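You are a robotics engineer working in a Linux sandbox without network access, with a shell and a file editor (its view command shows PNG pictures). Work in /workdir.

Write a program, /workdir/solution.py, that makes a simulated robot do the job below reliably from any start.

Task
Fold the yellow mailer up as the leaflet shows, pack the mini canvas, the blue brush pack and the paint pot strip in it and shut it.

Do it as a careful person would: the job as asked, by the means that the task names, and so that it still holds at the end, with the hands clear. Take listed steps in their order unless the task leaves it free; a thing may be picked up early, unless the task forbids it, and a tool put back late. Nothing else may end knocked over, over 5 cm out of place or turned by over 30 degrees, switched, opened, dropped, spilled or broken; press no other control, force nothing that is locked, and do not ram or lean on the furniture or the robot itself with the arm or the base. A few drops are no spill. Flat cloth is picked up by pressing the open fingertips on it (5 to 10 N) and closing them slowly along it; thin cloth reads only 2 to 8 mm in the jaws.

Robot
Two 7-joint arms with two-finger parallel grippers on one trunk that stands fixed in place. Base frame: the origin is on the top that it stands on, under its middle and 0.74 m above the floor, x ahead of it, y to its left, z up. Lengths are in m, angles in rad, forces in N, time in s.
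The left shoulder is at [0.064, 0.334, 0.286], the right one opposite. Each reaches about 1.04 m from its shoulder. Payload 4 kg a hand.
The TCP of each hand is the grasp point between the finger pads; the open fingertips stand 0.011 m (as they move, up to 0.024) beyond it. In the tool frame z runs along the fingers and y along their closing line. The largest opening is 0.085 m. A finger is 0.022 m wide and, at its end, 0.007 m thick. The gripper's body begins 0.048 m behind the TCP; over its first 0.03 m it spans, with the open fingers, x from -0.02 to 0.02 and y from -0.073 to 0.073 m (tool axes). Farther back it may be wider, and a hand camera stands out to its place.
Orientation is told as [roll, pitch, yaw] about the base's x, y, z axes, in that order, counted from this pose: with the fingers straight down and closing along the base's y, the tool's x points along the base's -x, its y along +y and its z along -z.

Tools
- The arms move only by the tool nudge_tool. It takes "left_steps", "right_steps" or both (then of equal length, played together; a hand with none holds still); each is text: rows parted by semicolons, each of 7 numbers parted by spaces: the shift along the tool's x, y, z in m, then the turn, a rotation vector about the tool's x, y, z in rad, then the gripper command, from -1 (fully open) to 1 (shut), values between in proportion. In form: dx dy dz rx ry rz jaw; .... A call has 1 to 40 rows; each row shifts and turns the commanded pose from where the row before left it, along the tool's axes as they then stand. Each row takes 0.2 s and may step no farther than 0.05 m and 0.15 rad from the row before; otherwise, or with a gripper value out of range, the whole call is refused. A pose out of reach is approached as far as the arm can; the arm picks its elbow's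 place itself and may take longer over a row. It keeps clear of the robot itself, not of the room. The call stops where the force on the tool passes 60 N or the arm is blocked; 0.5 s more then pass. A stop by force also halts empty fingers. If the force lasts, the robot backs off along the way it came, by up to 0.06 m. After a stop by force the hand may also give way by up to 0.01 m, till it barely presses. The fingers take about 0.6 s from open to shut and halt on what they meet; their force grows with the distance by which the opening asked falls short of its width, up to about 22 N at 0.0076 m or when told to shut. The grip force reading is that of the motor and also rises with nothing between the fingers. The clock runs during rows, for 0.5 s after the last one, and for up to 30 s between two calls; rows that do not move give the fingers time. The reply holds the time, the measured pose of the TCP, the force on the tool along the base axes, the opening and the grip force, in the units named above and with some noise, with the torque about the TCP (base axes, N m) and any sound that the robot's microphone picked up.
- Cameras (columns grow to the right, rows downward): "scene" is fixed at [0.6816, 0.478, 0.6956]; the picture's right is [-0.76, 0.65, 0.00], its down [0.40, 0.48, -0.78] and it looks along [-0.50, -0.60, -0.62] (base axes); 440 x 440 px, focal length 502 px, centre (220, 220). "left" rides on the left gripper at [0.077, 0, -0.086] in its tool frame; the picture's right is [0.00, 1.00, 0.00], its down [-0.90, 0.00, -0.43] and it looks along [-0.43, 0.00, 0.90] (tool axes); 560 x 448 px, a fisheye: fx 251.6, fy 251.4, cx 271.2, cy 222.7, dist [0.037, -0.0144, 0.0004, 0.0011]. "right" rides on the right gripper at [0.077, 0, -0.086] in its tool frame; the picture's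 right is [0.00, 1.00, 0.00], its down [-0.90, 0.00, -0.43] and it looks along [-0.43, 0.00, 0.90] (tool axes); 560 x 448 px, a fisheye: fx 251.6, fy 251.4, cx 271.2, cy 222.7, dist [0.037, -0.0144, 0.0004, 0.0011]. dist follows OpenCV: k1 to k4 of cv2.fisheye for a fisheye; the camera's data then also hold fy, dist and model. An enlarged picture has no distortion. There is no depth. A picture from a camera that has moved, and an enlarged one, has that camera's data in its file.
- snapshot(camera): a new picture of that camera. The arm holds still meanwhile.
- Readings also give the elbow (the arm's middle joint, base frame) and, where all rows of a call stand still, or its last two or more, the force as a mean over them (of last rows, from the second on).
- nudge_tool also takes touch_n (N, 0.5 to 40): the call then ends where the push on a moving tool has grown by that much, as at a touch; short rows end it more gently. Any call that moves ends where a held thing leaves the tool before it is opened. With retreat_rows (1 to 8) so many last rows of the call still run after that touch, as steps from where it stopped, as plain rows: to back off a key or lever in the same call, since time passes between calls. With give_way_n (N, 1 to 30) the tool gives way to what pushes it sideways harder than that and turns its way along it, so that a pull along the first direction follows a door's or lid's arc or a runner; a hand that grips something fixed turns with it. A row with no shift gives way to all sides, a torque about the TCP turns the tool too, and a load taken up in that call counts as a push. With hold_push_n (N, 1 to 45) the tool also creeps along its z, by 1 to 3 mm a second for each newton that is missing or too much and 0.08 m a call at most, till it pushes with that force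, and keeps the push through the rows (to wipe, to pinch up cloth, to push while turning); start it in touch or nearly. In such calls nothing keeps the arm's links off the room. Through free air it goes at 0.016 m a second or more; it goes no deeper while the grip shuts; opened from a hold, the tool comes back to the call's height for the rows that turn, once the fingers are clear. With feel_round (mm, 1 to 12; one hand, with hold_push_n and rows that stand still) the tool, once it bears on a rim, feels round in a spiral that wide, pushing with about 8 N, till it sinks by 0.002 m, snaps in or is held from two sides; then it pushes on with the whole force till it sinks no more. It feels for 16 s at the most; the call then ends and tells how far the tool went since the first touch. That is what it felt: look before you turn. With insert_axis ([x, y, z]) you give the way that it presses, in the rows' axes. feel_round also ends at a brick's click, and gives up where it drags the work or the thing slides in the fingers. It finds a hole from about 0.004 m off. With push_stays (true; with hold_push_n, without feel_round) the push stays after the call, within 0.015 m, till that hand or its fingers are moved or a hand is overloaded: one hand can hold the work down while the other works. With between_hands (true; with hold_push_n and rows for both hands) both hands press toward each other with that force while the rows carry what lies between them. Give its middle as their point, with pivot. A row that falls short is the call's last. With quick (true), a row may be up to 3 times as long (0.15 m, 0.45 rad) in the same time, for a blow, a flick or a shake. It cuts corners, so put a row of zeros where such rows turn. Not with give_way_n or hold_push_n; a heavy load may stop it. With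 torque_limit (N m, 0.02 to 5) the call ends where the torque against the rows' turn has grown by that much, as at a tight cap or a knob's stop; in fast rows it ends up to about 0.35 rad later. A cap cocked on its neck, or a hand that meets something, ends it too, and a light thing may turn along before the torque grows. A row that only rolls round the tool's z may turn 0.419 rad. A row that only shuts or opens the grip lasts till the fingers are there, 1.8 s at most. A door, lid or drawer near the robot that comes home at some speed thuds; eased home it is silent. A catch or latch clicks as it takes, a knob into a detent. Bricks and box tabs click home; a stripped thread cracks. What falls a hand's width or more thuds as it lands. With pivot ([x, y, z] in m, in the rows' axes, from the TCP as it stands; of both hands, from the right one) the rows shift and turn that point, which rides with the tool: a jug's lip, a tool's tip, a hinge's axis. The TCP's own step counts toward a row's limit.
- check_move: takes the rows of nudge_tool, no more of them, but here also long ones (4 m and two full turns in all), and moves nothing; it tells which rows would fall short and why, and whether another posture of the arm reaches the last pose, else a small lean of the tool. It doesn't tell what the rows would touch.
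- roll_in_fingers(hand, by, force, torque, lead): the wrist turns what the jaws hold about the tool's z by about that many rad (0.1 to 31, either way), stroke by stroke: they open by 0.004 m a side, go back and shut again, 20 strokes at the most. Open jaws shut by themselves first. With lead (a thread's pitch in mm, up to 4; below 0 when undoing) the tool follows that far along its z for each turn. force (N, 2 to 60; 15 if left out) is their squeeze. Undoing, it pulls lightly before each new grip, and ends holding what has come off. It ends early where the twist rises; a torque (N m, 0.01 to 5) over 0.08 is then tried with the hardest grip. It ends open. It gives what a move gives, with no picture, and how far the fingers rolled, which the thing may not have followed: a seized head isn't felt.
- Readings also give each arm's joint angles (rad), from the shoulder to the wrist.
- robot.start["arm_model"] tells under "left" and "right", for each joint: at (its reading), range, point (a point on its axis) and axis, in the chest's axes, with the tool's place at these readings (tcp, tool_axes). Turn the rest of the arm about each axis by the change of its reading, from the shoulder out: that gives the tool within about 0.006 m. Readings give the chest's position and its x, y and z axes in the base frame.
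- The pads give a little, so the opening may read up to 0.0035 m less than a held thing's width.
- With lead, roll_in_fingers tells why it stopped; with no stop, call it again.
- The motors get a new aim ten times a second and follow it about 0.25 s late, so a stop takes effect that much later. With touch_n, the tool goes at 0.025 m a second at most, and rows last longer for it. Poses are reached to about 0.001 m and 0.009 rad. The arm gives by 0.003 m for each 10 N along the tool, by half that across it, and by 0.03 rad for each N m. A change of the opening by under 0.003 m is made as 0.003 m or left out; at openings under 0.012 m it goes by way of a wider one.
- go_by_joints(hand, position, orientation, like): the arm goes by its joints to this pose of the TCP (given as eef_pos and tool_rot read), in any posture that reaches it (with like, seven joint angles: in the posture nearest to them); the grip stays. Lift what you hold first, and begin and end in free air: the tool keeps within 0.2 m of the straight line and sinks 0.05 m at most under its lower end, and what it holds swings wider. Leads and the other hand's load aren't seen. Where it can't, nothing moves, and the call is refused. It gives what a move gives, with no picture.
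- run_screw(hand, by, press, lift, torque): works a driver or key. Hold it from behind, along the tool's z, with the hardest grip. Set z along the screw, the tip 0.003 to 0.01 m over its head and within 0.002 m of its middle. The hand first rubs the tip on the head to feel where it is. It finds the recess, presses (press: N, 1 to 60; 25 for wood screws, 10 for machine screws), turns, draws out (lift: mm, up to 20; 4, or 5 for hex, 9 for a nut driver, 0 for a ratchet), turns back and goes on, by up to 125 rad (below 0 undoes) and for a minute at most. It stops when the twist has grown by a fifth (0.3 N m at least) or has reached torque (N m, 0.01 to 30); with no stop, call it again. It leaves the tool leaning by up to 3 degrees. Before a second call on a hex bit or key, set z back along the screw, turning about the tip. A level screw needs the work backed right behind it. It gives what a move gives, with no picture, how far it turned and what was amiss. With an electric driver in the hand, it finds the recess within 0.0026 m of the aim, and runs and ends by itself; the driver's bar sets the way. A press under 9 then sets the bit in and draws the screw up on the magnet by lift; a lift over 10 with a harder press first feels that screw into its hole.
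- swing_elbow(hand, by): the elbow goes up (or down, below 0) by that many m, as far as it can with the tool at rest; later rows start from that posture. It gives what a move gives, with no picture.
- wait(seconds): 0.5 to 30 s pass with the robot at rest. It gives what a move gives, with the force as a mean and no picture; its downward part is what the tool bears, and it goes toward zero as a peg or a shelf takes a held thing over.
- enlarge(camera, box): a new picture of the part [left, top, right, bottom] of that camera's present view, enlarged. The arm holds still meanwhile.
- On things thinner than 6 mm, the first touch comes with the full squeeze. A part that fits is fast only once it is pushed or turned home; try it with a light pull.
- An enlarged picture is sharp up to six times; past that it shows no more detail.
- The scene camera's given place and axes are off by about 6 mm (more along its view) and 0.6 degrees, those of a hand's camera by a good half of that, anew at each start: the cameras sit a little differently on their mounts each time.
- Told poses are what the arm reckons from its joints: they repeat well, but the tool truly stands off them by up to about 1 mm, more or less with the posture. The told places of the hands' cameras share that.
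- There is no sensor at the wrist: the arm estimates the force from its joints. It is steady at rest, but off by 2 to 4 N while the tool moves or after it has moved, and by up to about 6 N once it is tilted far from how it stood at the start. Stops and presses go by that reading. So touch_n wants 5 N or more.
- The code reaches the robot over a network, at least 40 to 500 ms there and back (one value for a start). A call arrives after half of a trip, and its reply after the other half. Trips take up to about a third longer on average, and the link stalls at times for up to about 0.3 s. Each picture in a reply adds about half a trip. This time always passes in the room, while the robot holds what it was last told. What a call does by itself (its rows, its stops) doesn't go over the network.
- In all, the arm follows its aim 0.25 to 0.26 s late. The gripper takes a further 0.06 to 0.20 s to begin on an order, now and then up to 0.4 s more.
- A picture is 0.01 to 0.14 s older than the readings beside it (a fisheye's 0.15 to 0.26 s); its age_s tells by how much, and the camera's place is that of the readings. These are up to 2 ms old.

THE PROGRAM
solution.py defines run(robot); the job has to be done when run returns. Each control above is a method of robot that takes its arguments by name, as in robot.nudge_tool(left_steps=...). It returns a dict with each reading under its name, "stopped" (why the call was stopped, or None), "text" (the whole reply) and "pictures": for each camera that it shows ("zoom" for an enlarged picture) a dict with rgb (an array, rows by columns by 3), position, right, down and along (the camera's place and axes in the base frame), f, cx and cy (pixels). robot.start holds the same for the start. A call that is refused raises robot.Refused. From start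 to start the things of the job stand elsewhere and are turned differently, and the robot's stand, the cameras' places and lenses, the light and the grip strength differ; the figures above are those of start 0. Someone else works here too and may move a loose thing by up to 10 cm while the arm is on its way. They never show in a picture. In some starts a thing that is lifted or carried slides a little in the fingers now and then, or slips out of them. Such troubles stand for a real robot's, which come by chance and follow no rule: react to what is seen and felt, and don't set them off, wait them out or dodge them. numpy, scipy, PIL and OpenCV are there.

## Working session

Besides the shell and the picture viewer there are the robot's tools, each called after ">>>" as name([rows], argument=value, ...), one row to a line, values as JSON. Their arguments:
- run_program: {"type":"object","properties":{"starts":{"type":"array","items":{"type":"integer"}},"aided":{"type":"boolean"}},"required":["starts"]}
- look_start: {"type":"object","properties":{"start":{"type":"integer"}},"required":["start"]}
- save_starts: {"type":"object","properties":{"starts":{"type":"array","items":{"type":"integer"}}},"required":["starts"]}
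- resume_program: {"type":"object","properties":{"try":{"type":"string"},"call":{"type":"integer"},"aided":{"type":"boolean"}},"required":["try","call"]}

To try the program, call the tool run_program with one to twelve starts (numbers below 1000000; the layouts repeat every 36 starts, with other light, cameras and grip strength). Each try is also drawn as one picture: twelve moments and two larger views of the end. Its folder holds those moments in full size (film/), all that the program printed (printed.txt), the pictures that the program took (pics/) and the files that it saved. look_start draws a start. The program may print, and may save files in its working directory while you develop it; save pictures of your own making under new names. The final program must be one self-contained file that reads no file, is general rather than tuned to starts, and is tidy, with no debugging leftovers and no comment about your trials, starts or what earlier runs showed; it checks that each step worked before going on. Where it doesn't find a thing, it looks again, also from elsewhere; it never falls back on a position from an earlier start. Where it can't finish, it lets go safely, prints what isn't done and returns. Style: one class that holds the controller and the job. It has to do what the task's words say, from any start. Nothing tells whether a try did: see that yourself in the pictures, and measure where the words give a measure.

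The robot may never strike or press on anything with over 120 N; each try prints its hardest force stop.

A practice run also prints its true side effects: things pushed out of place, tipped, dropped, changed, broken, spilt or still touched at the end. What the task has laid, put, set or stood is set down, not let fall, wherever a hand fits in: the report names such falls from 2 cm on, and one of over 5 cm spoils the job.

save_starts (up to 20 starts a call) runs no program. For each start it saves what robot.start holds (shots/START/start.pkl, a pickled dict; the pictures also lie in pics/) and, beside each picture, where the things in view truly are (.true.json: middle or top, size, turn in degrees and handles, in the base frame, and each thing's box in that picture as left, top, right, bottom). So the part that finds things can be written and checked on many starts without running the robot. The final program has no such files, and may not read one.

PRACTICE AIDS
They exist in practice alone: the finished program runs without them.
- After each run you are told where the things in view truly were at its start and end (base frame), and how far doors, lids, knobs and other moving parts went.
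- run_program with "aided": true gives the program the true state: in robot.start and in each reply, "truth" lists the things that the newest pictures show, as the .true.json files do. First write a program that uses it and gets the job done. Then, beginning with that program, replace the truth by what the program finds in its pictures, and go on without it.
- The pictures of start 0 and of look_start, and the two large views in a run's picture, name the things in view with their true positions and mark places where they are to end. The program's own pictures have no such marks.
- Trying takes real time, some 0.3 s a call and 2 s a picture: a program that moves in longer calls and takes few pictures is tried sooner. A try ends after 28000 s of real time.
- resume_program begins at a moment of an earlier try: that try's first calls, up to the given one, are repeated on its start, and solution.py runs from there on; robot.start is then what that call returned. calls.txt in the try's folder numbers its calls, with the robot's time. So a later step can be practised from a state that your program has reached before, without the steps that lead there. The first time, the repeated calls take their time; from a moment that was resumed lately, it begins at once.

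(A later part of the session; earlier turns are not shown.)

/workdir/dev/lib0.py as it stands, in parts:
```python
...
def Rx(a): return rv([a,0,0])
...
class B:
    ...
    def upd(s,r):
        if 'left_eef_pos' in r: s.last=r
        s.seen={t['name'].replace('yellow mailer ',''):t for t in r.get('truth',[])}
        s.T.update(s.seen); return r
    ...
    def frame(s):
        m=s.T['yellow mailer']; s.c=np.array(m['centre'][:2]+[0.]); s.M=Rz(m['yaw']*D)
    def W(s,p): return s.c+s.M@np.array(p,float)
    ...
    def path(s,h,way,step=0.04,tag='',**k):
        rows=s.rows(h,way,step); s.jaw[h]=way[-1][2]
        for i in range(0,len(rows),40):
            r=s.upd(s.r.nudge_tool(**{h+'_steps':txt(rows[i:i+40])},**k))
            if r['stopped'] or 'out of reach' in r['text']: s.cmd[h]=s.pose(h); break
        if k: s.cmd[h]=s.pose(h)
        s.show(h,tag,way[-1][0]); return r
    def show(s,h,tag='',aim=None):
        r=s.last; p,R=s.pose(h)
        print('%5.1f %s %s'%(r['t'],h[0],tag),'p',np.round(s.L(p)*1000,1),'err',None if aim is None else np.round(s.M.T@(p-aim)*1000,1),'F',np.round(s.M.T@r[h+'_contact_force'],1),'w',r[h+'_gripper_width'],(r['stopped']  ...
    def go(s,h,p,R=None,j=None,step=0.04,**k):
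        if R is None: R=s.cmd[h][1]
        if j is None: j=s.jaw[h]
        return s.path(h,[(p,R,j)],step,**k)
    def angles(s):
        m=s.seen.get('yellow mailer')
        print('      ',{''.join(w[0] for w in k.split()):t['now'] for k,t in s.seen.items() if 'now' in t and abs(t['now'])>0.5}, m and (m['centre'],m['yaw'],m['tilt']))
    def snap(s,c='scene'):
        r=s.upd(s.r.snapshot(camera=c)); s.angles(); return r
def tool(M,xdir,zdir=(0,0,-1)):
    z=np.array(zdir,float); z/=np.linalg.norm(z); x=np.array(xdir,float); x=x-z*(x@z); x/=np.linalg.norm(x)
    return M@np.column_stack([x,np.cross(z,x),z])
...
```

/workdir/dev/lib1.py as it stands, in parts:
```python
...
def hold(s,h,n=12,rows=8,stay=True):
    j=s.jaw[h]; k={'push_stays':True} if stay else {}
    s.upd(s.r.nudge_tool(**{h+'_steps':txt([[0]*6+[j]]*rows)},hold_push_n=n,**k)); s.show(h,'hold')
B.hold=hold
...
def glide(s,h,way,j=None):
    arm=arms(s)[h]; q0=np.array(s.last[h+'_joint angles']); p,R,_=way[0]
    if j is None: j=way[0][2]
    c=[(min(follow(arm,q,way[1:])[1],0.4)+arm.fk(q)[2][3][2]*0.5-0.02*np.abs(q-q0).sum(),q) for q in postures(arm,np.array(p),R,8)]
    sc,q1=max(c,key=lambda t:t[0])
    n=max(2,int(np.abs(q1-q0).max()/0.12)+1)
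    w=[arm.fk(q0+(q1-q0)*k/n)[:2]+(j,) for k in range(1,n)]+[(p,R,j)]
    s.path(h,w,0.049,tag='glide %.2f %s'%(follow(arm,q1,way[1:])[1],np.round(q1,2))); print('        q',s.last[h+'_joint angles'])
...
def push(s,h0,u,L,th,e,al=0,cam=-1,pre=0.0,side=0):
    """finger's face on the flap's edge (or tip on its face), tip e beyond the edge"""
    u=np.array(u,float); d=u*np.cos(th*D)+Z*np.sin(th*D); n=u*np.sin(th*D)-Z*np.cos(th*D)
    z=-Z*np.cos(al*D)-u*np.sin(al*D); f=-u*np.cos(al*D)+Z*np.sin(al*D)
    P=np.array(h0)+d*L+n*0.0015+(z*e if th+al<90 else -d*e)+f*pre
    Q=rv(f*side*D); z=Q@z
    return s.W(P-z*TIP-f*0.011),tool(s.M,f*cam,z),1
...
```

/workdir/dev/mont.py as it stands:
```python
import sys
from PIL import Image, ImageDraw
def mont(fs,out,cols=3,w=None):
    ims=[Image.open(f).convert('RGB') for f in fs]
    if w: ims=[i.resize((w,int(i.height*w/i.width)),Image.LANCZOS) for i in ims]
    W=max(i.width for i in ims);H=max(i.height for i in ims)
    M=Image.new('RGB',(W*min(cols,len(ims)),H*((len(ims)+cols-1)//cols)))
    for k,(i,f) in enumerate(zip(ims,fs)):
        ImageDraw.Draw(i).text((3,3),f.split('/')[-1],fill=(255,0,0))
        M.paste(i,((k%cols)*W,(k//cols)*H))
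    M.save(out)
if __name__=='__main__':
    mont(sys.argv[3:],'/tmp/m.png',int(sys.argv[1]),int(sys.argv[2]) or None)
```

```bash
cd /workdir; cat > dev/pre.py <<'E'
import sys,builtins,pickle
_log=open('log.txt','w')
def print(*a,**k): builtins.print(*a,file=_log,flush=True)
E
cat dev/pre.py dev/lib0.py dev/kin.py dev/lib1.py > solution.py; cat >> solution.py <<'E'
def run(robot):
    import os; builtins.print(os.getcwd(),os.path.exists('/workdir/dev/kin.py'),'arm_model' in robot.start,'pictures' in robot.start)
    b=B(robot); b.snap(); b.frame(); W=b.W; M=b.M; b.jaw['left']=1
    b.cmd['left']=(b.cmd['left'][0],b.push([0,0,0],[1,0,0],0.06,0,0)[1])
    h0=[0.0997,0.095,0.0015]; u=[1,0,0]; L=0.0603
    for pre in (0.003,0.005):
        b.path('left',[b.push(h0,u,L,0,-0.01,pre=-0.008)])
        b.path('left',[b.push(h0,u,L,0,0.001,pre=-0.008)],step=0.004)
        b.path('left',[b.push(h0,u,L,0,0.001,pre=pre)],step=0.003,tag='pre'); b.angles()
        for a in (1,2,3,5,8,12,20):
            b.path('left',[b.push(h0,u,L,a,0.001,pre=pre)],step=0.003,tag=str(a)); b.angles()
        b.upd(robot.enlarge(camera='left',box=[200,150,360,310]))
        if b.T['right back ear']['now']>10: break
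E
```

```text
(no output)
```

>>> resume_program(try="016_start34", call=10, aided=true)

```text
start 34: the program ran to its end; ended at 42 s after 12 calls; force stops 0; side effects: kit box is still touched; kit box right back ear is still touched; picture: runs/017_start34/film.png
truly, at the start (base frame, m): yellow mailer middle [0.298, -0.131, 0.002], turned 67.0 degrees; mini canvas middle [0.297, 0.24, 0.008], turned 157.0 degrees; yellow mailer inside top [0.294, -0.13, 0.003], turned 67.0 degrees; blue brush pack middle [0.213, -0.508, 0.008], turned 101.0 degrees; paint pot strip middle [0.075, 0.154, 0.009], turned 6.0 degrees; yellow mailer right inner wall middle [0.385, 0.073, 0.002], turned to 0.0 degrees (shut 90.0, open 0.0); yellow mailer right wall top middle [0.369, 0.036, 0.002], turned to 0.0 degrees (shut 90.0, open 0.0); yellow mailer right front ear middle [0.44, -0.052, 0.002], turned to -0.0 degrees (shut 90.0, open 0.0); yellow mailer right outer wall middle [0.353, -0.002, 0.002], turned to -0.0 degrees (shut 90.0, open 0.0); yellow mailer right back ear middle [0.256, 0.027, 0.002], turned to 0.0 degrees (shut 90.0, open 0.0); yellow mailer left front ear middle [0.339, -0.289, 0.002], turned to -0.0 degrees (shut 90.0, open 0.0); yellow mailer front wall middle [0.391, -0.171, 0.002], turned to 0.0 degrees (shut 90.0, open 0.0); yellow mailer left wall top middle [0.227, -0.299, 0.002], turned to 0.0 degrees (shut 90.0, open 0.0); yellow mailer left inner wall middle [0.211, -0.336, 0.002], turned to 0.0 degrees (shut 90.0, open 0.0); yellow mailer left outer wall middle [0.243, -0.261, 0.002], turned to -0.0 degrees (shut 90.0, open 0.0); yellow mailer back wall middle [0.204, -0.091, 0.002], turned to -0.0 degrees (shut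 90.0, open 0.0)
truly, at the end (base frame, m): yellow mailer middle [0.298, -0.131, 0.002], turned 67.0 degrees; mini canvas middle [0.297, 0.24, 0.008], turned 157.0 degrees; yellow mailer inside top [0.294, -0.13, 0.003], turned 67.0 degrees; blue brush pack middle [0.213, -0.508, 0.008], turned 101.0 degrees; paint pot strip middle [0.075, 0.154, 0.009], turned 6.0 degrees; yellow mailer right back ear middle [0.255, 0.025, 0.01], turned to 17.9 degrees (shut 90.0, open 0.0); yellow mailer left outer wall middle [0.243, -0.261, 0.002], turned to 0.0 degrees (shut 90.0, open 0.0); yellow mailer right wall top middle [0.368, 0.036, 0.002], turned to -0.0 degrees (shut 90.0, open 0.0); yellow mailer right outer wall middle [0.352, -0.002, 0.002], turned to 0.0 degrees (shut 90.0, open 0.0); yellow mailer front wall middle [0.391, -0.171, 0.002], turned to 0.0 degrees (shut 90.0, open 0.0); yellow mailer back wall middle [0.204, -0.092, 0.002], turned to 0.0 degrees (shut 90.0, open 0.0); yellow mailer right inner wall middle [0.384, 0.073, 0.002], turned to -0.0 degrees (shut 90.0, open 0.0); yellow mailer right lid wing middle [0.159, 0.058, 0.002], turned to -0.0 degrees (shut 90.0, open 0.0); yellow mailer left front ear middle [0.34, -0.289, 0.002], turned to 0.0 degrees (shut 90.0, open 0.0); yellow mailer left back ear middle [0.155, -0.211, 0.002], turned to 0.0 degrees (shut 90.0, open 0.0); yellow mailer left wall top middle [0.227, -0.299, 0.002], turned to -0.0 degrees (shut 90.0, open 0.0)
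truly, parts that move: yellow mailer right inner wall turns from 90 (shut) to 0 (open) degrees: 0 at the start, 0 to 0 on the way, -0 at the end; yellow mailer right wall top turns from 90 (shut) to 0 (open) degrees: 0 at the start, 0 to 0 on the way, -0 at the end; yellow mailer right front ear turns from 90 (shut) to 0 (open) degrees: -0 at the start, -0 to -0 on the way, 0 at the end; yellow mailer right outer wall turns from 90 (shut) to 0 (open) degrees: -0 at the start, -0 to -0 on the way, 0 at the end; yellow mailer right back ear turns from 90 (shut) to 0 (open) degrees: 0 at the start, 0 to 17.9 on the way, 17.9 at the end; yellow mailer left front ear turns from 90 (shut) to 0 (open) degrees: -0 at the start, -0 to -0 on the way, 0 at the end; yellow mailer front wall turns from 90 (shut) to 0 (open) degrees: 0 at the start, 0 to 0 on the way, 0 at the end; yellow mailer left wall top turns from 90 (shut) to 0 (open) degrees: 0 at the start, 0 to 0 on the way, -0 at the end
/workdir/runs/017_start34 True True True
```

```bash
cd /workdir; d=$(ls -d runs/* | tail -1); ls $d; cat $d/log.txt | cut -c1-150
```

```text
calls.txt
film
film.png
log.txt
pics
printed.txt
solution.py
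       {} ([0.298, -0.131, 0.002], 67.0, 0)
 31.5 l  p [178.9  95.   33.9] err [-0.1 -0.  -0.3] F [-0.1 -0.6 -1.9] w 0.0  
 32.9 l  p [178.6  94.7  24.1] err [-0.4 -0.3  0.9] F [-0.7 -1.4  2.7] w 0.0  
 34.4 l pre p [169.9  94.9  24.3] err [ 1.9 -0.1  1.1] F [ 5.9 -1.4  5.1] w 0.0  
       {} ([0.298, -0.131, 0.002], 67.0, 0)
 35.4 l 1 p [169.8  95.   24.3] err [ 1.8 -0.   0. ] F [ 6.4 -1.6  2.8] w 0.0  
       {} ([0.298, -0.131, 0.002], 67.0, 0)
 36.4 l 2 p [169.8  95.   24.3] err [ 1.8 -0.  -1. ] F [ 6.  -1.9  0.4] w 0.0  
       {} ([0.298, -0.131, 0.002], 67.0, 0)
 37.3 l 3 p [169.6  95.2  24.8] err [ 1.6  0.2 -1.6] F [ 4.4 -1.2 -1.4] w 0.0  
       {} ([0.298, -0.131, 0.002], 67.0, 0)
 38.3 l 5 p [169.5  95.1  26.9] err [ 1.6  0.1 -1.6] F [ 4.2 -1.6 -2.1] w 0.0  
       {'rbe': 2.6} ([0.298, -0.131, 0.002], 67.0, 0)
 39.4 l 8 p [169.2  95.3  30.5] err [ 1.6  0.3 -1.1] F [ 4.  -1.8 -2.1] w 0.0  
       {'rbe': 6.0} ([0.298, -0.131, 0.002], 67.0, 0)
 40.6 l 12 p [168.8  95.1  34.5] err [ 1.8  0.1 -1.3] F [ 5.5 -1.6 -1.8] w 0.0  
       {'rbe': 9.8} ([0.298, -0.131, 0.002], 67.0, 0)
 42.0 l 20 p [166.7  95.   42.8] err [ 1.9  0.  -1.1] F [ 5.4 -1.1 -0.8] w 0.0  
       {'rbe': 17.9} ([0.298, -0.131, 0.002], 67.0, 0)
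```

```bash
cd /workdir; cat dev/pre.py dev/lib0.py dev/kin.py dev/lib1.py > solution.py; cat >> solution.py <<'E'
def run(robot):
    b=B(robot); b.snap(); b.frame(); W=b.W; M=b.M; b.jaw['left']=1
    b.cmd['left']=(b.cmd['left'][0],b.push([0,0,0],[1,0,0],0.06,0,0)[1])
    h0=[0.0998,0.095,0.0015]; u=[1,0,0]; L=0.0591
    arc=[b.push(h0,u,L,a,np.interp(a,[0,30,70],[0.001,0.001,0.012]),al=np.interp(a,[50,110],[0,30]),pre=np.interp(a,[0,30,70],[0.003,0.003,0])) for a in range(0,181,10)]
    b.path('left',arc[:1],step=0.003,tag='pre'); b.angles()
    b.path('left',arc[1:3],step=0.006,tag='20'); b.angles()
    b.path('left',arc[3:7],step=0.012,tag='60'); b.angles()
    b.path('left',arc[7:15],tag='140'); b.angles()
    for k in (15,16,17,18):
        b.path('left',arc[k:k+1],tag=str(k*10)); b.angles()
        if abs(b.last['left_contact_force'][2])>12: break
    b.upd(robot.wait(seconds=3))
    b.path('left',arc[k-1:6:-1],tag='back'); b.angles()
    p,R=b.cmd['left']; b.go('left',p+[0,0,0.08]); b.snap()
    R=tool(M,[0,-1,0])
    way=[(W([0.10,0.108,0.12]),R,0),(W([0.10,0.108,0.052]),R,0)]
    def ear(a,lean):
        Q=Rx(a*D); g=np.array([0.0997,0.0635,0.0015])+Q@np.array([0,0.0445,0.040])
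        z=Rx(lean*D)@[0,0,-1]
        return W(g-z*0.012),tool(M,[0,-1,0],z),1
    arc=[ear(a,a*0.3) for a in range(0,91,10)]
    b.glide('left',way+arc); b.path('left',way); b.go('left',arc[0][0],j=1); b.upd(robot.wait(seconds=1)); b.show('left'); b.snap()
    for k in (2,4,6,8):
        b.path('left',arc[k-1:k+1],tag=str(k*10)); b.angles()
    b.path('left',arc[9:],tag='90'); b.snap(); b.snap('left')
E
```

```text
(no output)
```

>>> resume_program(try="016_start34", call=10, aided=true)

```text
start 34: the program ran to its end; ended at 65 s after 24 calls; force stops 0; side effects: kit box is still touched; kit box flap is still touched; kit box right back ear is still touched; picture: runs/018_start34/film.png
truly, at the start (base frame, m): yellow mailer middle [0.298, -0.131, 0.002], turned 67.0 degrees; mini canvas middle [0.297, 0.24, 0.008], turned 157.0 degrees; yellow mailer inside top [0.294, -0.13, 0.003], turned 67.0 degrees; blue brush pack middle [0.213, -0.508, 0.008], turned 101.0 degrees; paint pot strip middle [0.075, 0.154, 0.009], turned 6.0 degrees; yellow mailer right inner wall middle [0.385, 0.073, 0.002], turned to 0.0 degrees (shut 90.0, open 0.0); yellow mailer right wall top middle [0.369, 0.036, 0.002], turned to 0.0 degrees (shut 90.0, open 0.0); yellow mailer right front ear middle [0.44, -0.052, 0.002], turned to -0.0 degrees (shut 90.0, open 0.0); yellow mailer right outer wall middle [0.353, -0.002, 0.002], turned to -0.0 degrees (shut 90.0, open 0.0); yellow mailer right back ear middle [0.256, 0.027, 0.002], turned to 0.0 degrees (shut 90.0, open 0.0); yellow mailer left front ear middle [0.339, -0.289, 0.002], turned to -0.0 degrees (shut 90.0, open 0.0); yellow mailer front wall middle [0.391, -0.171, 0.002], turned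 to 0.0 degrees (shut 90.0, open 0.0); yellow mailer left wall top middle [0.227, -0.299, 0.002], turned to 0.0 degrees (shut 90.0, open 0.0); yellow mailer left inner wall middle [0.211, -0.336, 0.002], turned to 0.0 degrees (shut 90.0, open 0.0); yellow mailer left outer wall middle [0.243, -0.261, 0.002], turned to -0.0 degrees (shut 90.0, open 0.0); yellow mailer back wall middle [0.204, -0.091, 0.002], turned to -0.0 degrees (shut 90.0, open 0.0)
truly, at the end (base frame, m): yellow mailer middle [0.317, -0.152, 0.002], turned 55.0 degrees; mini canvas middle [0.297, 0.24, 0.008], turned 157.0 degrees; yellow mailer inside top [0.313, -0.15, 0.003], turned 55.0 degrees; blue brush pack middle [0.213, -0.508, 0.008], turned 101.0 degrees; paint pot strip middle [0.075, 0.154, 0.009], turned 6.0 degrees; yellow mailer right back ear middle [0.309, -0.022, 0.044], turned to 85.8 degrees (shut 90.0, open 0.0); yellow mailer back wall middle [0.238, -0.096, 0.02], turned to 28.8 degrees (shut 90.0, open 0.0); yellow mailer left outer wall middle [0.235, -0.268, 0.002], turned to 0.4 degrees (shut 90.0, open 0.0); yellow mailer right outer wall middle [0.398, -0.037, 0.002], turned to 0.0 degrees (shut 90.0, open 0.0); yellow mailer right lid wing middle [0.229, 0.057, 0.035], turned to 0.0 degrees (shut 90.0, open 0.0); yellow mailer left back ear middle [0.164, -0.202, 0.019], turned to 0.7 degrees (shut 90.0, open 0.0); yellow mailer front wall middle [0.399, -0.211, 0.002], turned to 0.2 degrees (shut 90.0, open 0.0); yellow mailer right wall top middle [0.422, -0.004, 0.002], turned to 0.0 degrees (shut 90.0, open 0.0); yellow mailer left wall top middle [0.212, -0.301, 0.002], turned to -0.0 degrees (shut 90.0, open 0.0); yellow mailer left front ear middle [0.324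, -0.315, 0.002], turned to 1.2 degrees (shut 90.0, open 0.0); yellow mailer right inner wall middle [0.445, 0.029, 0.002], turned to -0.0 degrees (shut 90.0, open 0.0)
truly, parts that move: yellow mailer right inner wall turns from 90 (shut) to 0 (open) degrees: 0 at the start, 0 to 0 on the way, -0 at the end; yellow mailer right wall top turns from 90 (shut) to 0 (open) degrees: 0 at the start, 0 to 0 on the way, 0 at the end; yellow mailer right front ear turns from 90 (shut) to 0 (open) degrees: -0 at the start, -0 to -0 on the way, -0 at the end; yellow mailer right outer wall turns from 90 (shut) to 0 (open) degrees: -0 at the start, -0 to -0 on the way, 0 at the end; yellow mailer right back ear turns from 90 (shut) to 0 (open) degrees: 0 at the start, 0 to 172 on the way, 85.8 at the end; yellow mailer left front ear turns from 90 (shut) to 0 (open) degrees: -0 at the start, -0 to 1.5 on the way, 1.2 at the end; yellow mailer front wall turns from 90 (shut) to 0 (open) degrees: 0 at the start, 0 to 0.2 on the way, 0.2 at the end; yellow mailer left wall top turns from 90 (shut) to 0 (open) degrees: 0 at the start, 0 to 0 on the way, -0 at the end
```

```bash
cd /workdir; d=$(ls -d runs/* | tail -1); cat $d/log.txt | cut -c1-150
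```

```text
       {} ([0.298, -0.131, 0.002], 67.0, 0)
 32.3 l pre p [169.7  95.4  24.1] err [2.8 0.4 0.9] F [8.  0.4 5.9] w 0.0  
       {} ([0.298, -0.131, 0.002], 67.0, 0)
 33.9 l 20 p [167.1  95.9  41.2] err [ 3.3  0.9 -2.3] F [ 6.2 -0.4 -0.8] w 0.0  
       {'rbe': 16.6} ([0.297, -0.131, 0.002], 67.0, 0)
 35.4 l 60 p [141.9  95.4  64.8] err [-0.3  0.4 -1.1] F [ 1.3 -1.1 -0.1] w 0.0  
       {'rbe': 59.1} ([0.297, -0.132, 0.002], 67.0, 0)
 37.8 l 140 p [85.9 95.6 47.4] err [-0.4  0.6 -1. ] F [ 0.5  0.1 -1.5] w 0.0  
       {'rbe': 139.7} ([0.297, -0.132, 0.002], 67.0, 0)
 38.8 l 150 p [81.1 94.8 41.2] err [-0.3 -0.2 -0.6] F [ 1.1  0.2 -0.9] w 0.0  
       {'rbe': 149.8} ([0.297, -0.132, 0.002], 67.0, 0)
 39.7 l 160 p [78.2 95.5 34.6] err [0.5 0.5 0.1] F [ 0.9 -1.4 -1. ] w 0.0  
       {'rbe': 167.3} ([0.297, -0.132, 0.002], 67.0, 0)
 40.7 l 170 p [77.  95.6 32.1] err [1.7 0.6 5.5] F [ 7.1  0.7 15.4] w 0.0  
       {'rbe': 172.0} ([0.297, -0.132, 0.002], 67.0, 0)
 47.2 l back p [134.2  95.1  66. ] err [-0.2  0.1 -0.6] F [ 0.  -1.4 -1.2] w 0.0  
       {'rbe': 100.3} ([0.297, -0.132, 0.002], 67.0, 0)
 48.5 l  p [134.5  95.3 146.1] err [ 0.2  0.3 -0.5] F [-0.6 -0.7 -1.3] w 0.0  
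       {'rbe': 100.3} ([0.297, -0.132, 0.002], 67.0, 0)
 53.8 l glide 0.43 [ 1.23  0.42  0.21  2.03 -0.13  0.7  -0.53] p [ 99.8 108.5 119.2] err [-0.2  0.5 -0.8] F [-0.5 -1.1 -1. ] w 0.0423  
        q [1.012, 0.419, -0.079, 2.032, 0.054, 0.691, -0.719]
 55.2 l  p [100.6 108.3  51.6] err [ 0.6  0.3 -0.4] F [ 0.  -0.1  0.7] w 0.0423  
 56.6 l  p [ 98.4 108.3  53.2] err [-1.3  0.3 -0.3] F [-2.5 -0.4 -0.1] w 0.0027  
 58.4 l  p [ 98.4 108.3  53.2] err None F [-2.5 -0.6 -0.2] w 0.0027  
       {'rbe': 89.6} ([0.297, -0.132, 0.002], 67.0, 0)
 60.0 l 20 p [101.3  96.   61.8] err [ 1.6  5.6 -4.4] F [-0.3  4.1 -6.8] w 0.0033  
       {'rbe': 89.3, 'low': 1.0, 'bw': 7.5, 'lfe': 1.0, 'l': -3.2} ([0.301, -0.132, 0.003], 66.0, 1)
 61.2 l 40 p [103.1  77.6  67.6] err [ 3.4  8.3 -4.9] F [ 4.4 10.  -5.3] w 0.0036  
       {'rbe': 88.9, 'low': 1.6, 'bw': 13.7, 'lbe': 0.6, 'lfe': 1.5, 'l': -11.0} ([0.307, -0.137, 0.004], 63.0, 2)
 62.4 l 60 p [104.6  55.8  67.1] err [ 4.9  8.4 -4.4] F [ 6.2  9.7 -2.8] w 0.0051  
       {'rbe': 88.6, 'low': 1.2, 'bw': 19.5, 'lbe': 0.7, 'lfe': 1.4, 'l': -18.1} ([0.312, -0.144, 0.003], 59.0, 1)
 63.6 l 80 p [104.9  34.6  66.8] err [5.2 7.7 3.6] F [10.7 12.1 15. ] w 0.0063  
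       {'rbe': 87.1, 'bw': 25.3, 'lbe': 0.7, 'lfe': 1.2, 'l': -26.3} ([0.316, -0.151, 0.002], 55.0, 0)
 64.6 l 90 p [104.8  28.3  67.8] err [ 5.1 10.2 11.1] F [12.3 18.3 28.3] w 0.0063  
       {'rbe': 85.8, 'bw': 28.8, 'lbe': 0.7, 'lfe': 1.2} ([0.317, -0.152, 0.002], 55.0, 0)
       {'rbe': 85.8, 'bw': 28.8, 'lbe': 0.7, 'lfe': 1.2} ([0.317, -0.152, 0.002], 55.0, 0)
```

```bash
cd /workdir; ls runs/018_start34/pics runs/018_start34/film; python3 dev/mont.py 3 560 runs/018_start34/film/11* runs/018_start34/pics/*left.png
```

```text
runs/018_start34/film:
00_29s.png
01_30s.png
02_35s.png
03_41s.png
04_47s.png
05_49s.png
06_49s.png
07_55s.png
08_59s.png
09_65s.png
10_65s.png
11_65s.png

runs/018_start34/pics:
015_scene.json
015_scene.png
029_scene.json
029_scene.png
035_scene.json
035_scene.png
042_scene.json
042_scene.png
043_left.json
043_left.png
```

View /tmp/m.png

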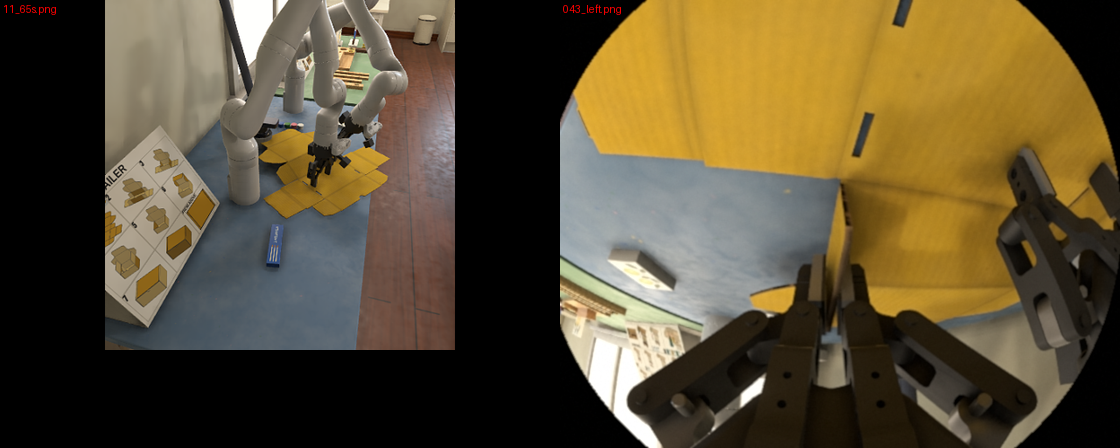

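```bash
cd /workdir; python3 - <<'E'
from PIL import Image
im=Image.open('/tmp/m1.png'); print(im.size)
E
```

```text
(1944, 1430)
```

View /tmp/m1.png

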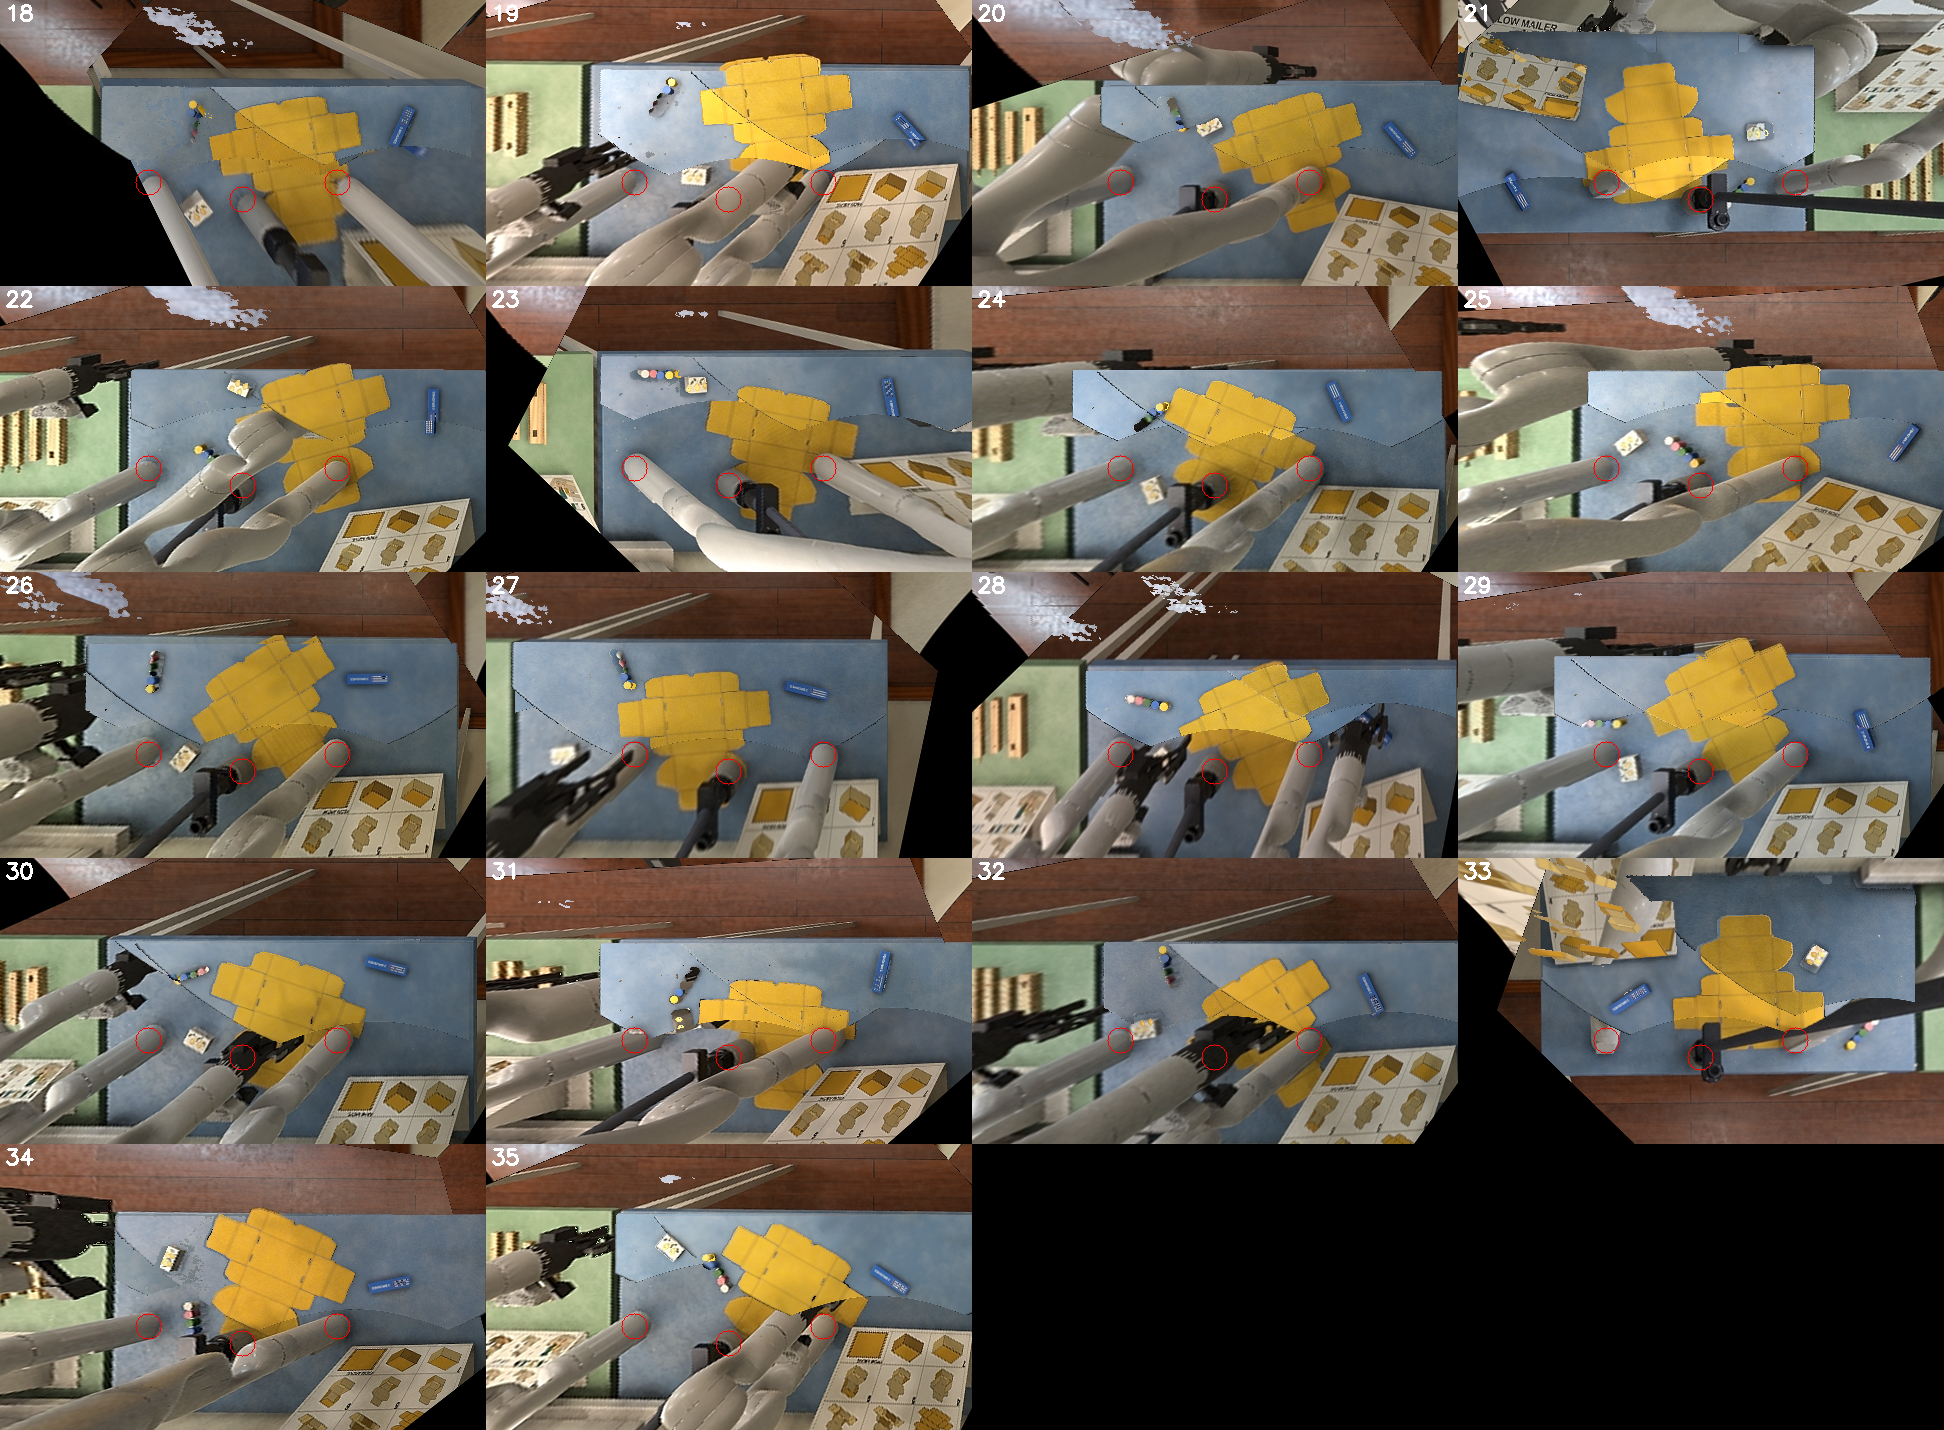

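```bash
cd /workdir; cat > dev/job.py <<'E'
import numpy as np
from scipy.spatial.transform import Rotation

DEG = np.pi / 180
EX, EY, EZ = np.eye(3)
OPEN = 0.085
WRIST = 0.31
FINGER = 0.011
SHOULDER = {'left': np.array([0.064, 0.334, 0.286]), 'right': np.array([0.064, -0.334, 0.286])}
HAND = {1: 'left', -1: 'right'}
HALF = 0.0015


def turn(vector):
    return Rotation.from_rotvec(vector).as_matrix()


def wrap(angle):
    return (angle + np.pi) % (2 * np.pi) - np.pi


def unit(vector):
    return np.asarray(vector, float) / np.linalg.norm(vector)


def tilted(a, b, degrees):
    """The direction a, swung by so many degrees toward b."""
    return np.asarray(a) * np.cos(degrees * DEG) + np.asarray(b) * np.sin(degrees * DEG)


def tool_axes(along, camera):
    z = unit(along)
    x = unit(camera - z * (z @ camera))
    return np.column_stack([x, np.cross(z, x), z])


def tip_reach(width):
    """How far the fingertips stand beyond the TCP at this opening."""
    return np.sqrt(0.0575 ** 2 - (width / 2 - 0.0057) ** 2) - 0.033


class Failed(Exception):
    pass


class Packer:
    def __init__(self, robot):
        self.robot = robot
        self.state = robot.start
        self.aim = {hand: self.pose(hand) for hand in SHOULDER}
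        self.centre = np.zeros(3)
        self.axes = np.eye(3)

    # ---- arms ----

    def call(self, name, **arguments):
        reply = getattr(self.robot, name)(**arguments)
        if 'left_eef_pos' in reply:
            self.state = reply
        return reply

    def pose(self, hand):
        axes = Rotation.from_euler('xyz', self.state[hand + '_tool_rot']).as_matrix() @ np.diag([-1., 1, -1])
        return np.array(self.state[hand + '_eef_pos']), axes, min(self.state[hand + '_gripper_width'], OPEN)

    def resync(self, hand):
        self.aim[hand] = self.pose(hand)[:2] + self.aim[hand][2:]

    def rows(self, start, way, step):
        (p, axes, width), rows = start, []
        for q, to, opening in way:
            spin = Rotation.from_matrix(axes.T @ to).as_rotvec()
            n = max(1, int(np.ceil(max(np.linalg.norm(q - p) / step, np.linalg.norm(spin) / 0.14))))
            for _ in range(n):
                rows.append([*(axes.T @ (q - p) / n), *(spin / n), 1 - 2 * opening / OPEN])
                axes = axes @ turn(spin / n)
            p = q
        return ['%.6f %.6f %.6f %.6f %.6f %.6f %.3f' % tuple(row) for row in rows]

    def move(self, hand, way, step=0.045, **options):
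        """Takes the hand through these poses; tells whether it got through."""
        rows = self.rows(self.aim[hand], way, step)
        self.aim[hand] = way[-1]
        for first in range(0, len(rows), 40):
            reply = self.call('nudge_tool', **{hand + '_steps': ';'.join(rows[first:first + 40])}, **options)
            if reply['stopped'] or 'out of reach' in reply['text']:
                self.resync(hand)
                return False
        return True

    def shift(self, hand, by, width=None, **options):
        p, axes, opening = self.aim[hand]
        return self.move(hand, [(p + by, axes, opening if width is None else width)], **options)

    def grip(self, hand, width):
        self.shift(hand, np.zeros(3), width)

    def polar(self, hand, pose):
        p, axes, _ = pose
        wrist = p - WRIST * axes[:, 2] - SHOULDER[hand]
        bearing = np.arctan2(wrist[1], wrist[0])
        lean = np.cross(-EZ, axes[:, 2])
        lean *= np.arccos(np.clip(-axes[2, 2], -1, 1)) / (np.linalg.norm(lean) + 1e-12)
        x = turn(-lean) @ axes[:, 0]
        return np.array([np.hypot(*wrist[:2]), bearing, p[2], wrap(np.arctan2(x[1], x[0]) - bearing), *lean[:2]])

    def swing(self, hand, start, end):
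        """A way that takes the wrist round its shoulder and never turns it through its stop."""
        a, b = self.polar(hand, start), self.polar(hand, end)
        n = int(np.max(np.abs(b - a) / [0.04, 0.08, 0.04, 0.12, 0.12, 0.12])) + 1
        way = []
        for radius, bearing, height, yaw, *lean in np.linspace(a, b, n + 1)[1:]:
            axes = turn([*lean, 0]) @ tool_axes(-EZ, tilted(EX, EY, (yaw + bearing) / DEG))
            p = SHOULDER[hand] + radius * tilted(EX, EY, bearing / DEG) + WRIST * axes[:, 2]
            way.append((np.array([p[0], p[1], height]), axes, end[2]))
        return way

    def rise(self, hand, height):
        if self.aim[hand][0][2] < height - 0.002:
            self.shift(hand, EZ * (height - self.aim[hand][0][2]))
        self.resync(hand)

    def travel(self, hand, pose, over):
        """Up to the height `over`, across and down to the pose."""
        self.rise(hand, over)
        above = (np.array([*pose[0][:2], max(over, pose[0][2])]),) + pose[1:]
        if not self.move(hand, self.swing(hand, self.aim[hand], above) + [pose]):
            raise Failed('the %s hand could not get to its place' % hand)

    def press(self, hand, force):
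        row = '0 0 0 0 0 0 %.3f' % (1 - 2 * self.aim[hand][2] / OPEN)
        self.call('nudge_tool', **{hand + '_steps': ';'.join([row] * 8)}, hold_push_n=force, push_stays=True)

    def at(self, tips, along, camera, width=0.0):
        """The pose with the middle of the fingertips at this point; all in the mailer's frame."""
        axes = self.axes @ tool_axes(along, np.asarray(camera, float))
        return self.centre + self.axes @ tips - tip_reach(width) * axes[:, 2], axes, width

    # ---- folding ----

    def hold_floor(self, hand, x, y, camera, width=OPEN):
        self.travel(hand, self.at([x, y, 0.008], -EZ, camera, width), 0.20)
        self.press(hand, 20)

    def flap_pose(self, hinge, out, length, angle, lean, sway=0, overlap=None, preload=None):
        """The shut fingers against a flap that has risen by this angle from the table."""
        if overlap is None:
            overlap = np.interp(angle, [30, 70], [0.0005, 0.012])
        if preload is None:
            preload = np.interp(angle, [30, 70], [0.003, 0])
        flap, along, face = tilted(out, EZ, angle), tilted(-EZ, -out, lean), tilted(-out, EZ, lean)
        edge = hinge + flap * length + HALF * tilted(-EZ, out, angle)
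        tips = edge + overlap * (along if angle + lean < 90 else -flap) + (preload - FINGER) * face
        along = tilted(along, EY, sway)
        return self.at(tips + EZ * 0.007 * np.sin(sway * DEG), along, -face)

    def lift_edge(self, hand, hinge, out, length, sway=0):
        """Sets a fingertip against the edge of a flat flap and raises it by friction."""
        self.travel(hand, self.flap_pose(hinge, out, length, 0, 0, sway, -0.008, -0.008), 0.20)
        self.move(hand, [self.flap_pose(hinge, out, length, 0, 0, sway, preload=-0.008),
                         self.flap_pose(hinge, out, length, 0, 0, sway)], step=0.004)
        self.move(hand, [self.flap_pose(hinge, out, length, a, 0, sway) for a in (10, 20, 30, 40)], step=0.007)

    def fold_front_wall(self):
        self.hold_floor('left', 0.0, 0.042, EY)
        self.locate()
        hinge, length = np.array([-0.022, -0.064, HALF]), 0.0745
        self.lift_edge('right', hinge, -EY, length)
        arc = [self.flap_pose(hinge, -EY, length, a, np.interp(a, [50, 90, 140], [0, 12, 35]))
               for a in (*range(50, 141, 10), 146)]
        self.move('right', arc)
        self.call('wait', seconds=8)
        self.move('right', arc[-2:1:-1])

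    def fold_front_ear(self, side):
        hand, out = HAND[side], side * EX
        hinge = np.array([side * 0.0998, -0.064, 0.042])

        def finger_at(angle, gap=0.0):
            normal = tilted(-EY, out, angle)
            middle = hinge + 0.044 * tilted(out, EY, angle) + normal * (HALF + gap + FINGER * abs(normal[0]) + 0.004 * abs(normal[1]))
            return self.at(middle - EY * (OPEN / 2 + 0.004), -EZ, out, OPEN)

        self.travel(hand, finger_at(0, 0.02), 0.20)
        self.move(hand, [finger_at(a) for a in range(0, 121, 15)], step=0.015)
        self.move(hand, [self.at([side * 0.066, -0.069 + w / 2, 0.042], -EZ, out, w) for w in (0.06, 0.045, 0.03, 0.02, 0.012)])
        self.call('wait', seconds=1)
        self.move(hand, [self.at([side * 0.066, -0.069 + w / 2, 0.042], -EZ, out, w) for w in (0.04, OPEN)])

    def fold_back_ear(self, side):
        hand, out, sway = HAND[side], side * EX, 18
        hinge, length = np.array([side * 0.0998, 0.095, HALF]), 0.0591
        self.lift_edge(hand, hinge, out, length, sway)
        arc = [self.flap_pose(hinge, out, length, a, np.interp(a, [50, 110], [0, 30]), sway) for a in (*range(50, 151, 10), 160)]
        self.move(hand, arc)
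        self.move(hand, arc[-2:1:-1])

    def bend_side(self, side):
        hand, out = HAND[side], side * EX
        self.lift_edge(hand, np.array([side * 0.182, 0, HALF]), out, 0.076)
        base = np.array([side * 0.1034, 0, HALF])
        arc = [self.flap_pose(base, out, 0.072, a, 45, overlap=0.012, preload=0) for a in (45, 55, 65, 75, 85, 91)]
        self.move(hand, [self.at([side * 0.228, 0, 0.045], tilted(-EZ, -out, 25), out),
                         self.at([side * 0.20, 0, 0.042], tilted(-EZ, -out, 40), out)] + arc, step=0.02)
        self.call('wait', seconds=2)
        self.move(hand, arc[-2::-1] + [self.at([side * 0.22, 0, 0.06], tilted(-EZ, -out, 30), out)])

    def raise_back_wall(self):
        hinge = np.array([0.0998, 0.064, HALF])

        def on_ear(angle, width=0.0):
            return self.at(hinge + turn(EX * angle * DEG) @ [0, 0.045, 0.038] + 0.012 * tilted(-EZ, EY, 0.4 * angle),
                           tilted(-EZ, EY, 0.4 * angle), -EY, width)

        self.travel('left', on_ear(0, 0.04), 0.20)
        self.move('left', [on_ear(0)] * 4)
        self.move('left', [on_ear(a) for a in (*range(5, 91, 5), 92)])

    def roll_side(self, side):
        hand, out = HAND[side], side * EX

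        def jaws(x, z, lean, width):
            return self.at(x * out + z * EZ + width / 2 * tilted(-out, EZ, lean), tilted(-EZ, -out, lean), -EY, width)

        self.travel(hand, jaws(0.235, 0.062, 45, 0.055), 0.24)
        self.move(hand, [jaws(0.15, 0.058, 45, 0.055), jaws(0.106, 0.056, 45, 0.055)], step=0.012)
        self.move(hand, [jaws(0.106, 0.052, 30, 0.055), jaws(0.106, 0.046, 15, 0.05), jaws(0.106, 0.036, 0, 0.045)], step=0.012)
        self.move(hand, [jaws(0.105, 0.034, 0, w) for w in (0.038, 0.031, 0.024, 0.017, 0.01)])
        self.grip(hand, 0)

    def fold_tray(self):
        self.fold_front_wall()
        for side in (-1, 1):
            self.rise(HAND[side], 0.20)
            self.hold_floor(HAND[-side], -side * 0.035, 0.038, EY)
            for fold in (self.fold_front_ear, self.fold_back_ear, self.bend_side):
                self.locate()
                fold(side)
E
cat > dev/harness.py <<'E'
import sys, pickle, os, re
sys.path.insert(0,'/workdir/dev')
import numpy as np
from job import *
import job
np.set_printoptions(precision=4,suppress=True,linewidth=200)
class Dev(Packer):
    def __init__(s,robot):
        s.T={}; s.seen={}; s.f=open('log.txt','w'); s.n=0; s.hist=[]
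        super().__init__(robot); s.take(robot.start)
    def log(s,*a): print(*a,file=s.f,flush=True)
    def take(s,r):
        if 'truth' in r:
            s.seen={t['name'].replace('yellow mailer ',''):t for t in r['truth']}; s.T.update(s.seen)
    def call(s,name,**k):
        r=super().call(name,**k); s.take(r); s.n+=1
        fr=sys._getframe(1); names=[]
        while fr and len(names)<6:
            if fr.f_code.co_name not in ('move','shift','call','run','<module>'): names.append(fr.f_code.co_name)
            if fr.f_code.co_name=='run': break
            fr=fr.f_back
        o='%d %.0f %s'%(s.n,s.state['t'],'<'.join(names[:2]))
        for h in ('left','right'):
            if h+'_steps' in k and name=='nudge_tool':
                p,R,w=s.pose(h); a=s.aim[h]
                tip=s.axes.T@(p+R[:,2]*tip_reach(w)-s.centre)
                o+=' %s tip%s e%s F%s w%.1f'%(h[0].upper(),np.round(tip*1000).astype(int),np.round(s.axes.T@(p-a[0])*1000).astype(int),np.round(s.axes.T@r[h+'_contact_force']).astype(int),w*1000)
        if name!='nudge_tool': o+=' '+name
        if r.get('stopped'): o+=' STOP '+r['stopped'][:90]
        ex=[l[:140] for l in r['text'].split('\n') if not l.startswith(('t:','left_','right_','left joints','right joints','chest','stop')) and l.strip()]
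        if ex and name not in('snapshot','enlarge'): o+=' '+str(ex)
        A={''.join(w[0] for w in n.split()):round(t['now']) for n,t in s.seen.items() if 'now' in t}
        old=getattr(s,'A',{}); ch={n:v for n,v in A.items() if abs(v-old.get(n,0))>=2}; s.A={**old,**ch}
        m=s.seen.get('yellow mailer'); mm=m and (round(m['centre'][0]*1000),round(m['centre'][1]*1000),round(m['yaw']),m['tilt'])
        if ch: o+=' '+' '.join('%s=%d'%kv for kv in ch.items())
        if mm and mm!=getattr(s,'mm',None): o+=' box%s'%(mm,); s.mm=mm
        s.log(re.sub(' +',' ',o).replace('[ ','['))
        return r
    def locate(s):
        s.call('snapshot',camera='scene')
        m=s.T['yellow mailer']; s.centre=np.array(m['centre'][:2]+[0.]); s.axes=turn(EZ*m['yaw']*DEG)
    def drag0(s,x,y,yaw):
        for k in range(4):
            s.locate(); d=np.array([x,y,0])-s.centre; a=wrap(yaw*DEG-np.arctan2(s.axes[1,0],s.axes[0,0]))
            if np.linalg.norm(d)<0.004 and abs(a)<1.5*DEG: break
            s.travel('left',s.at([0,0,0.008],-EZ,EY,OPEN),0.2 if k==0 else 0.04); s.press('left',10)
            p,R,w=s.aim['left']; s.move('left',[(p+d,turn(EZ*a)@R,w)],step=0.01); s.rise('left',0.04)
E
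cat > solution.py <<'E'
import sys; sys.path.insert(0,'/workdir/dev')
from harness import *
def run(robot):
    s=Dev(robot)
    s.travel('right',(np.array([0.42,-0.5,0.3]),tool_axes(-EZ,EX),0),0.3)
    s.drag0(0.34,-0.165,90)
    s.fold_tray()
E
cat > dev/log.sh <<'E'
#!/bin/bash
d=$(ls -d /workdir/runs/* | tail -1); echo $d; cat $d/log.txt | cut -c1-${1:-220}
E
chmod +x dev/log.sh
```

```text
(no output)
```

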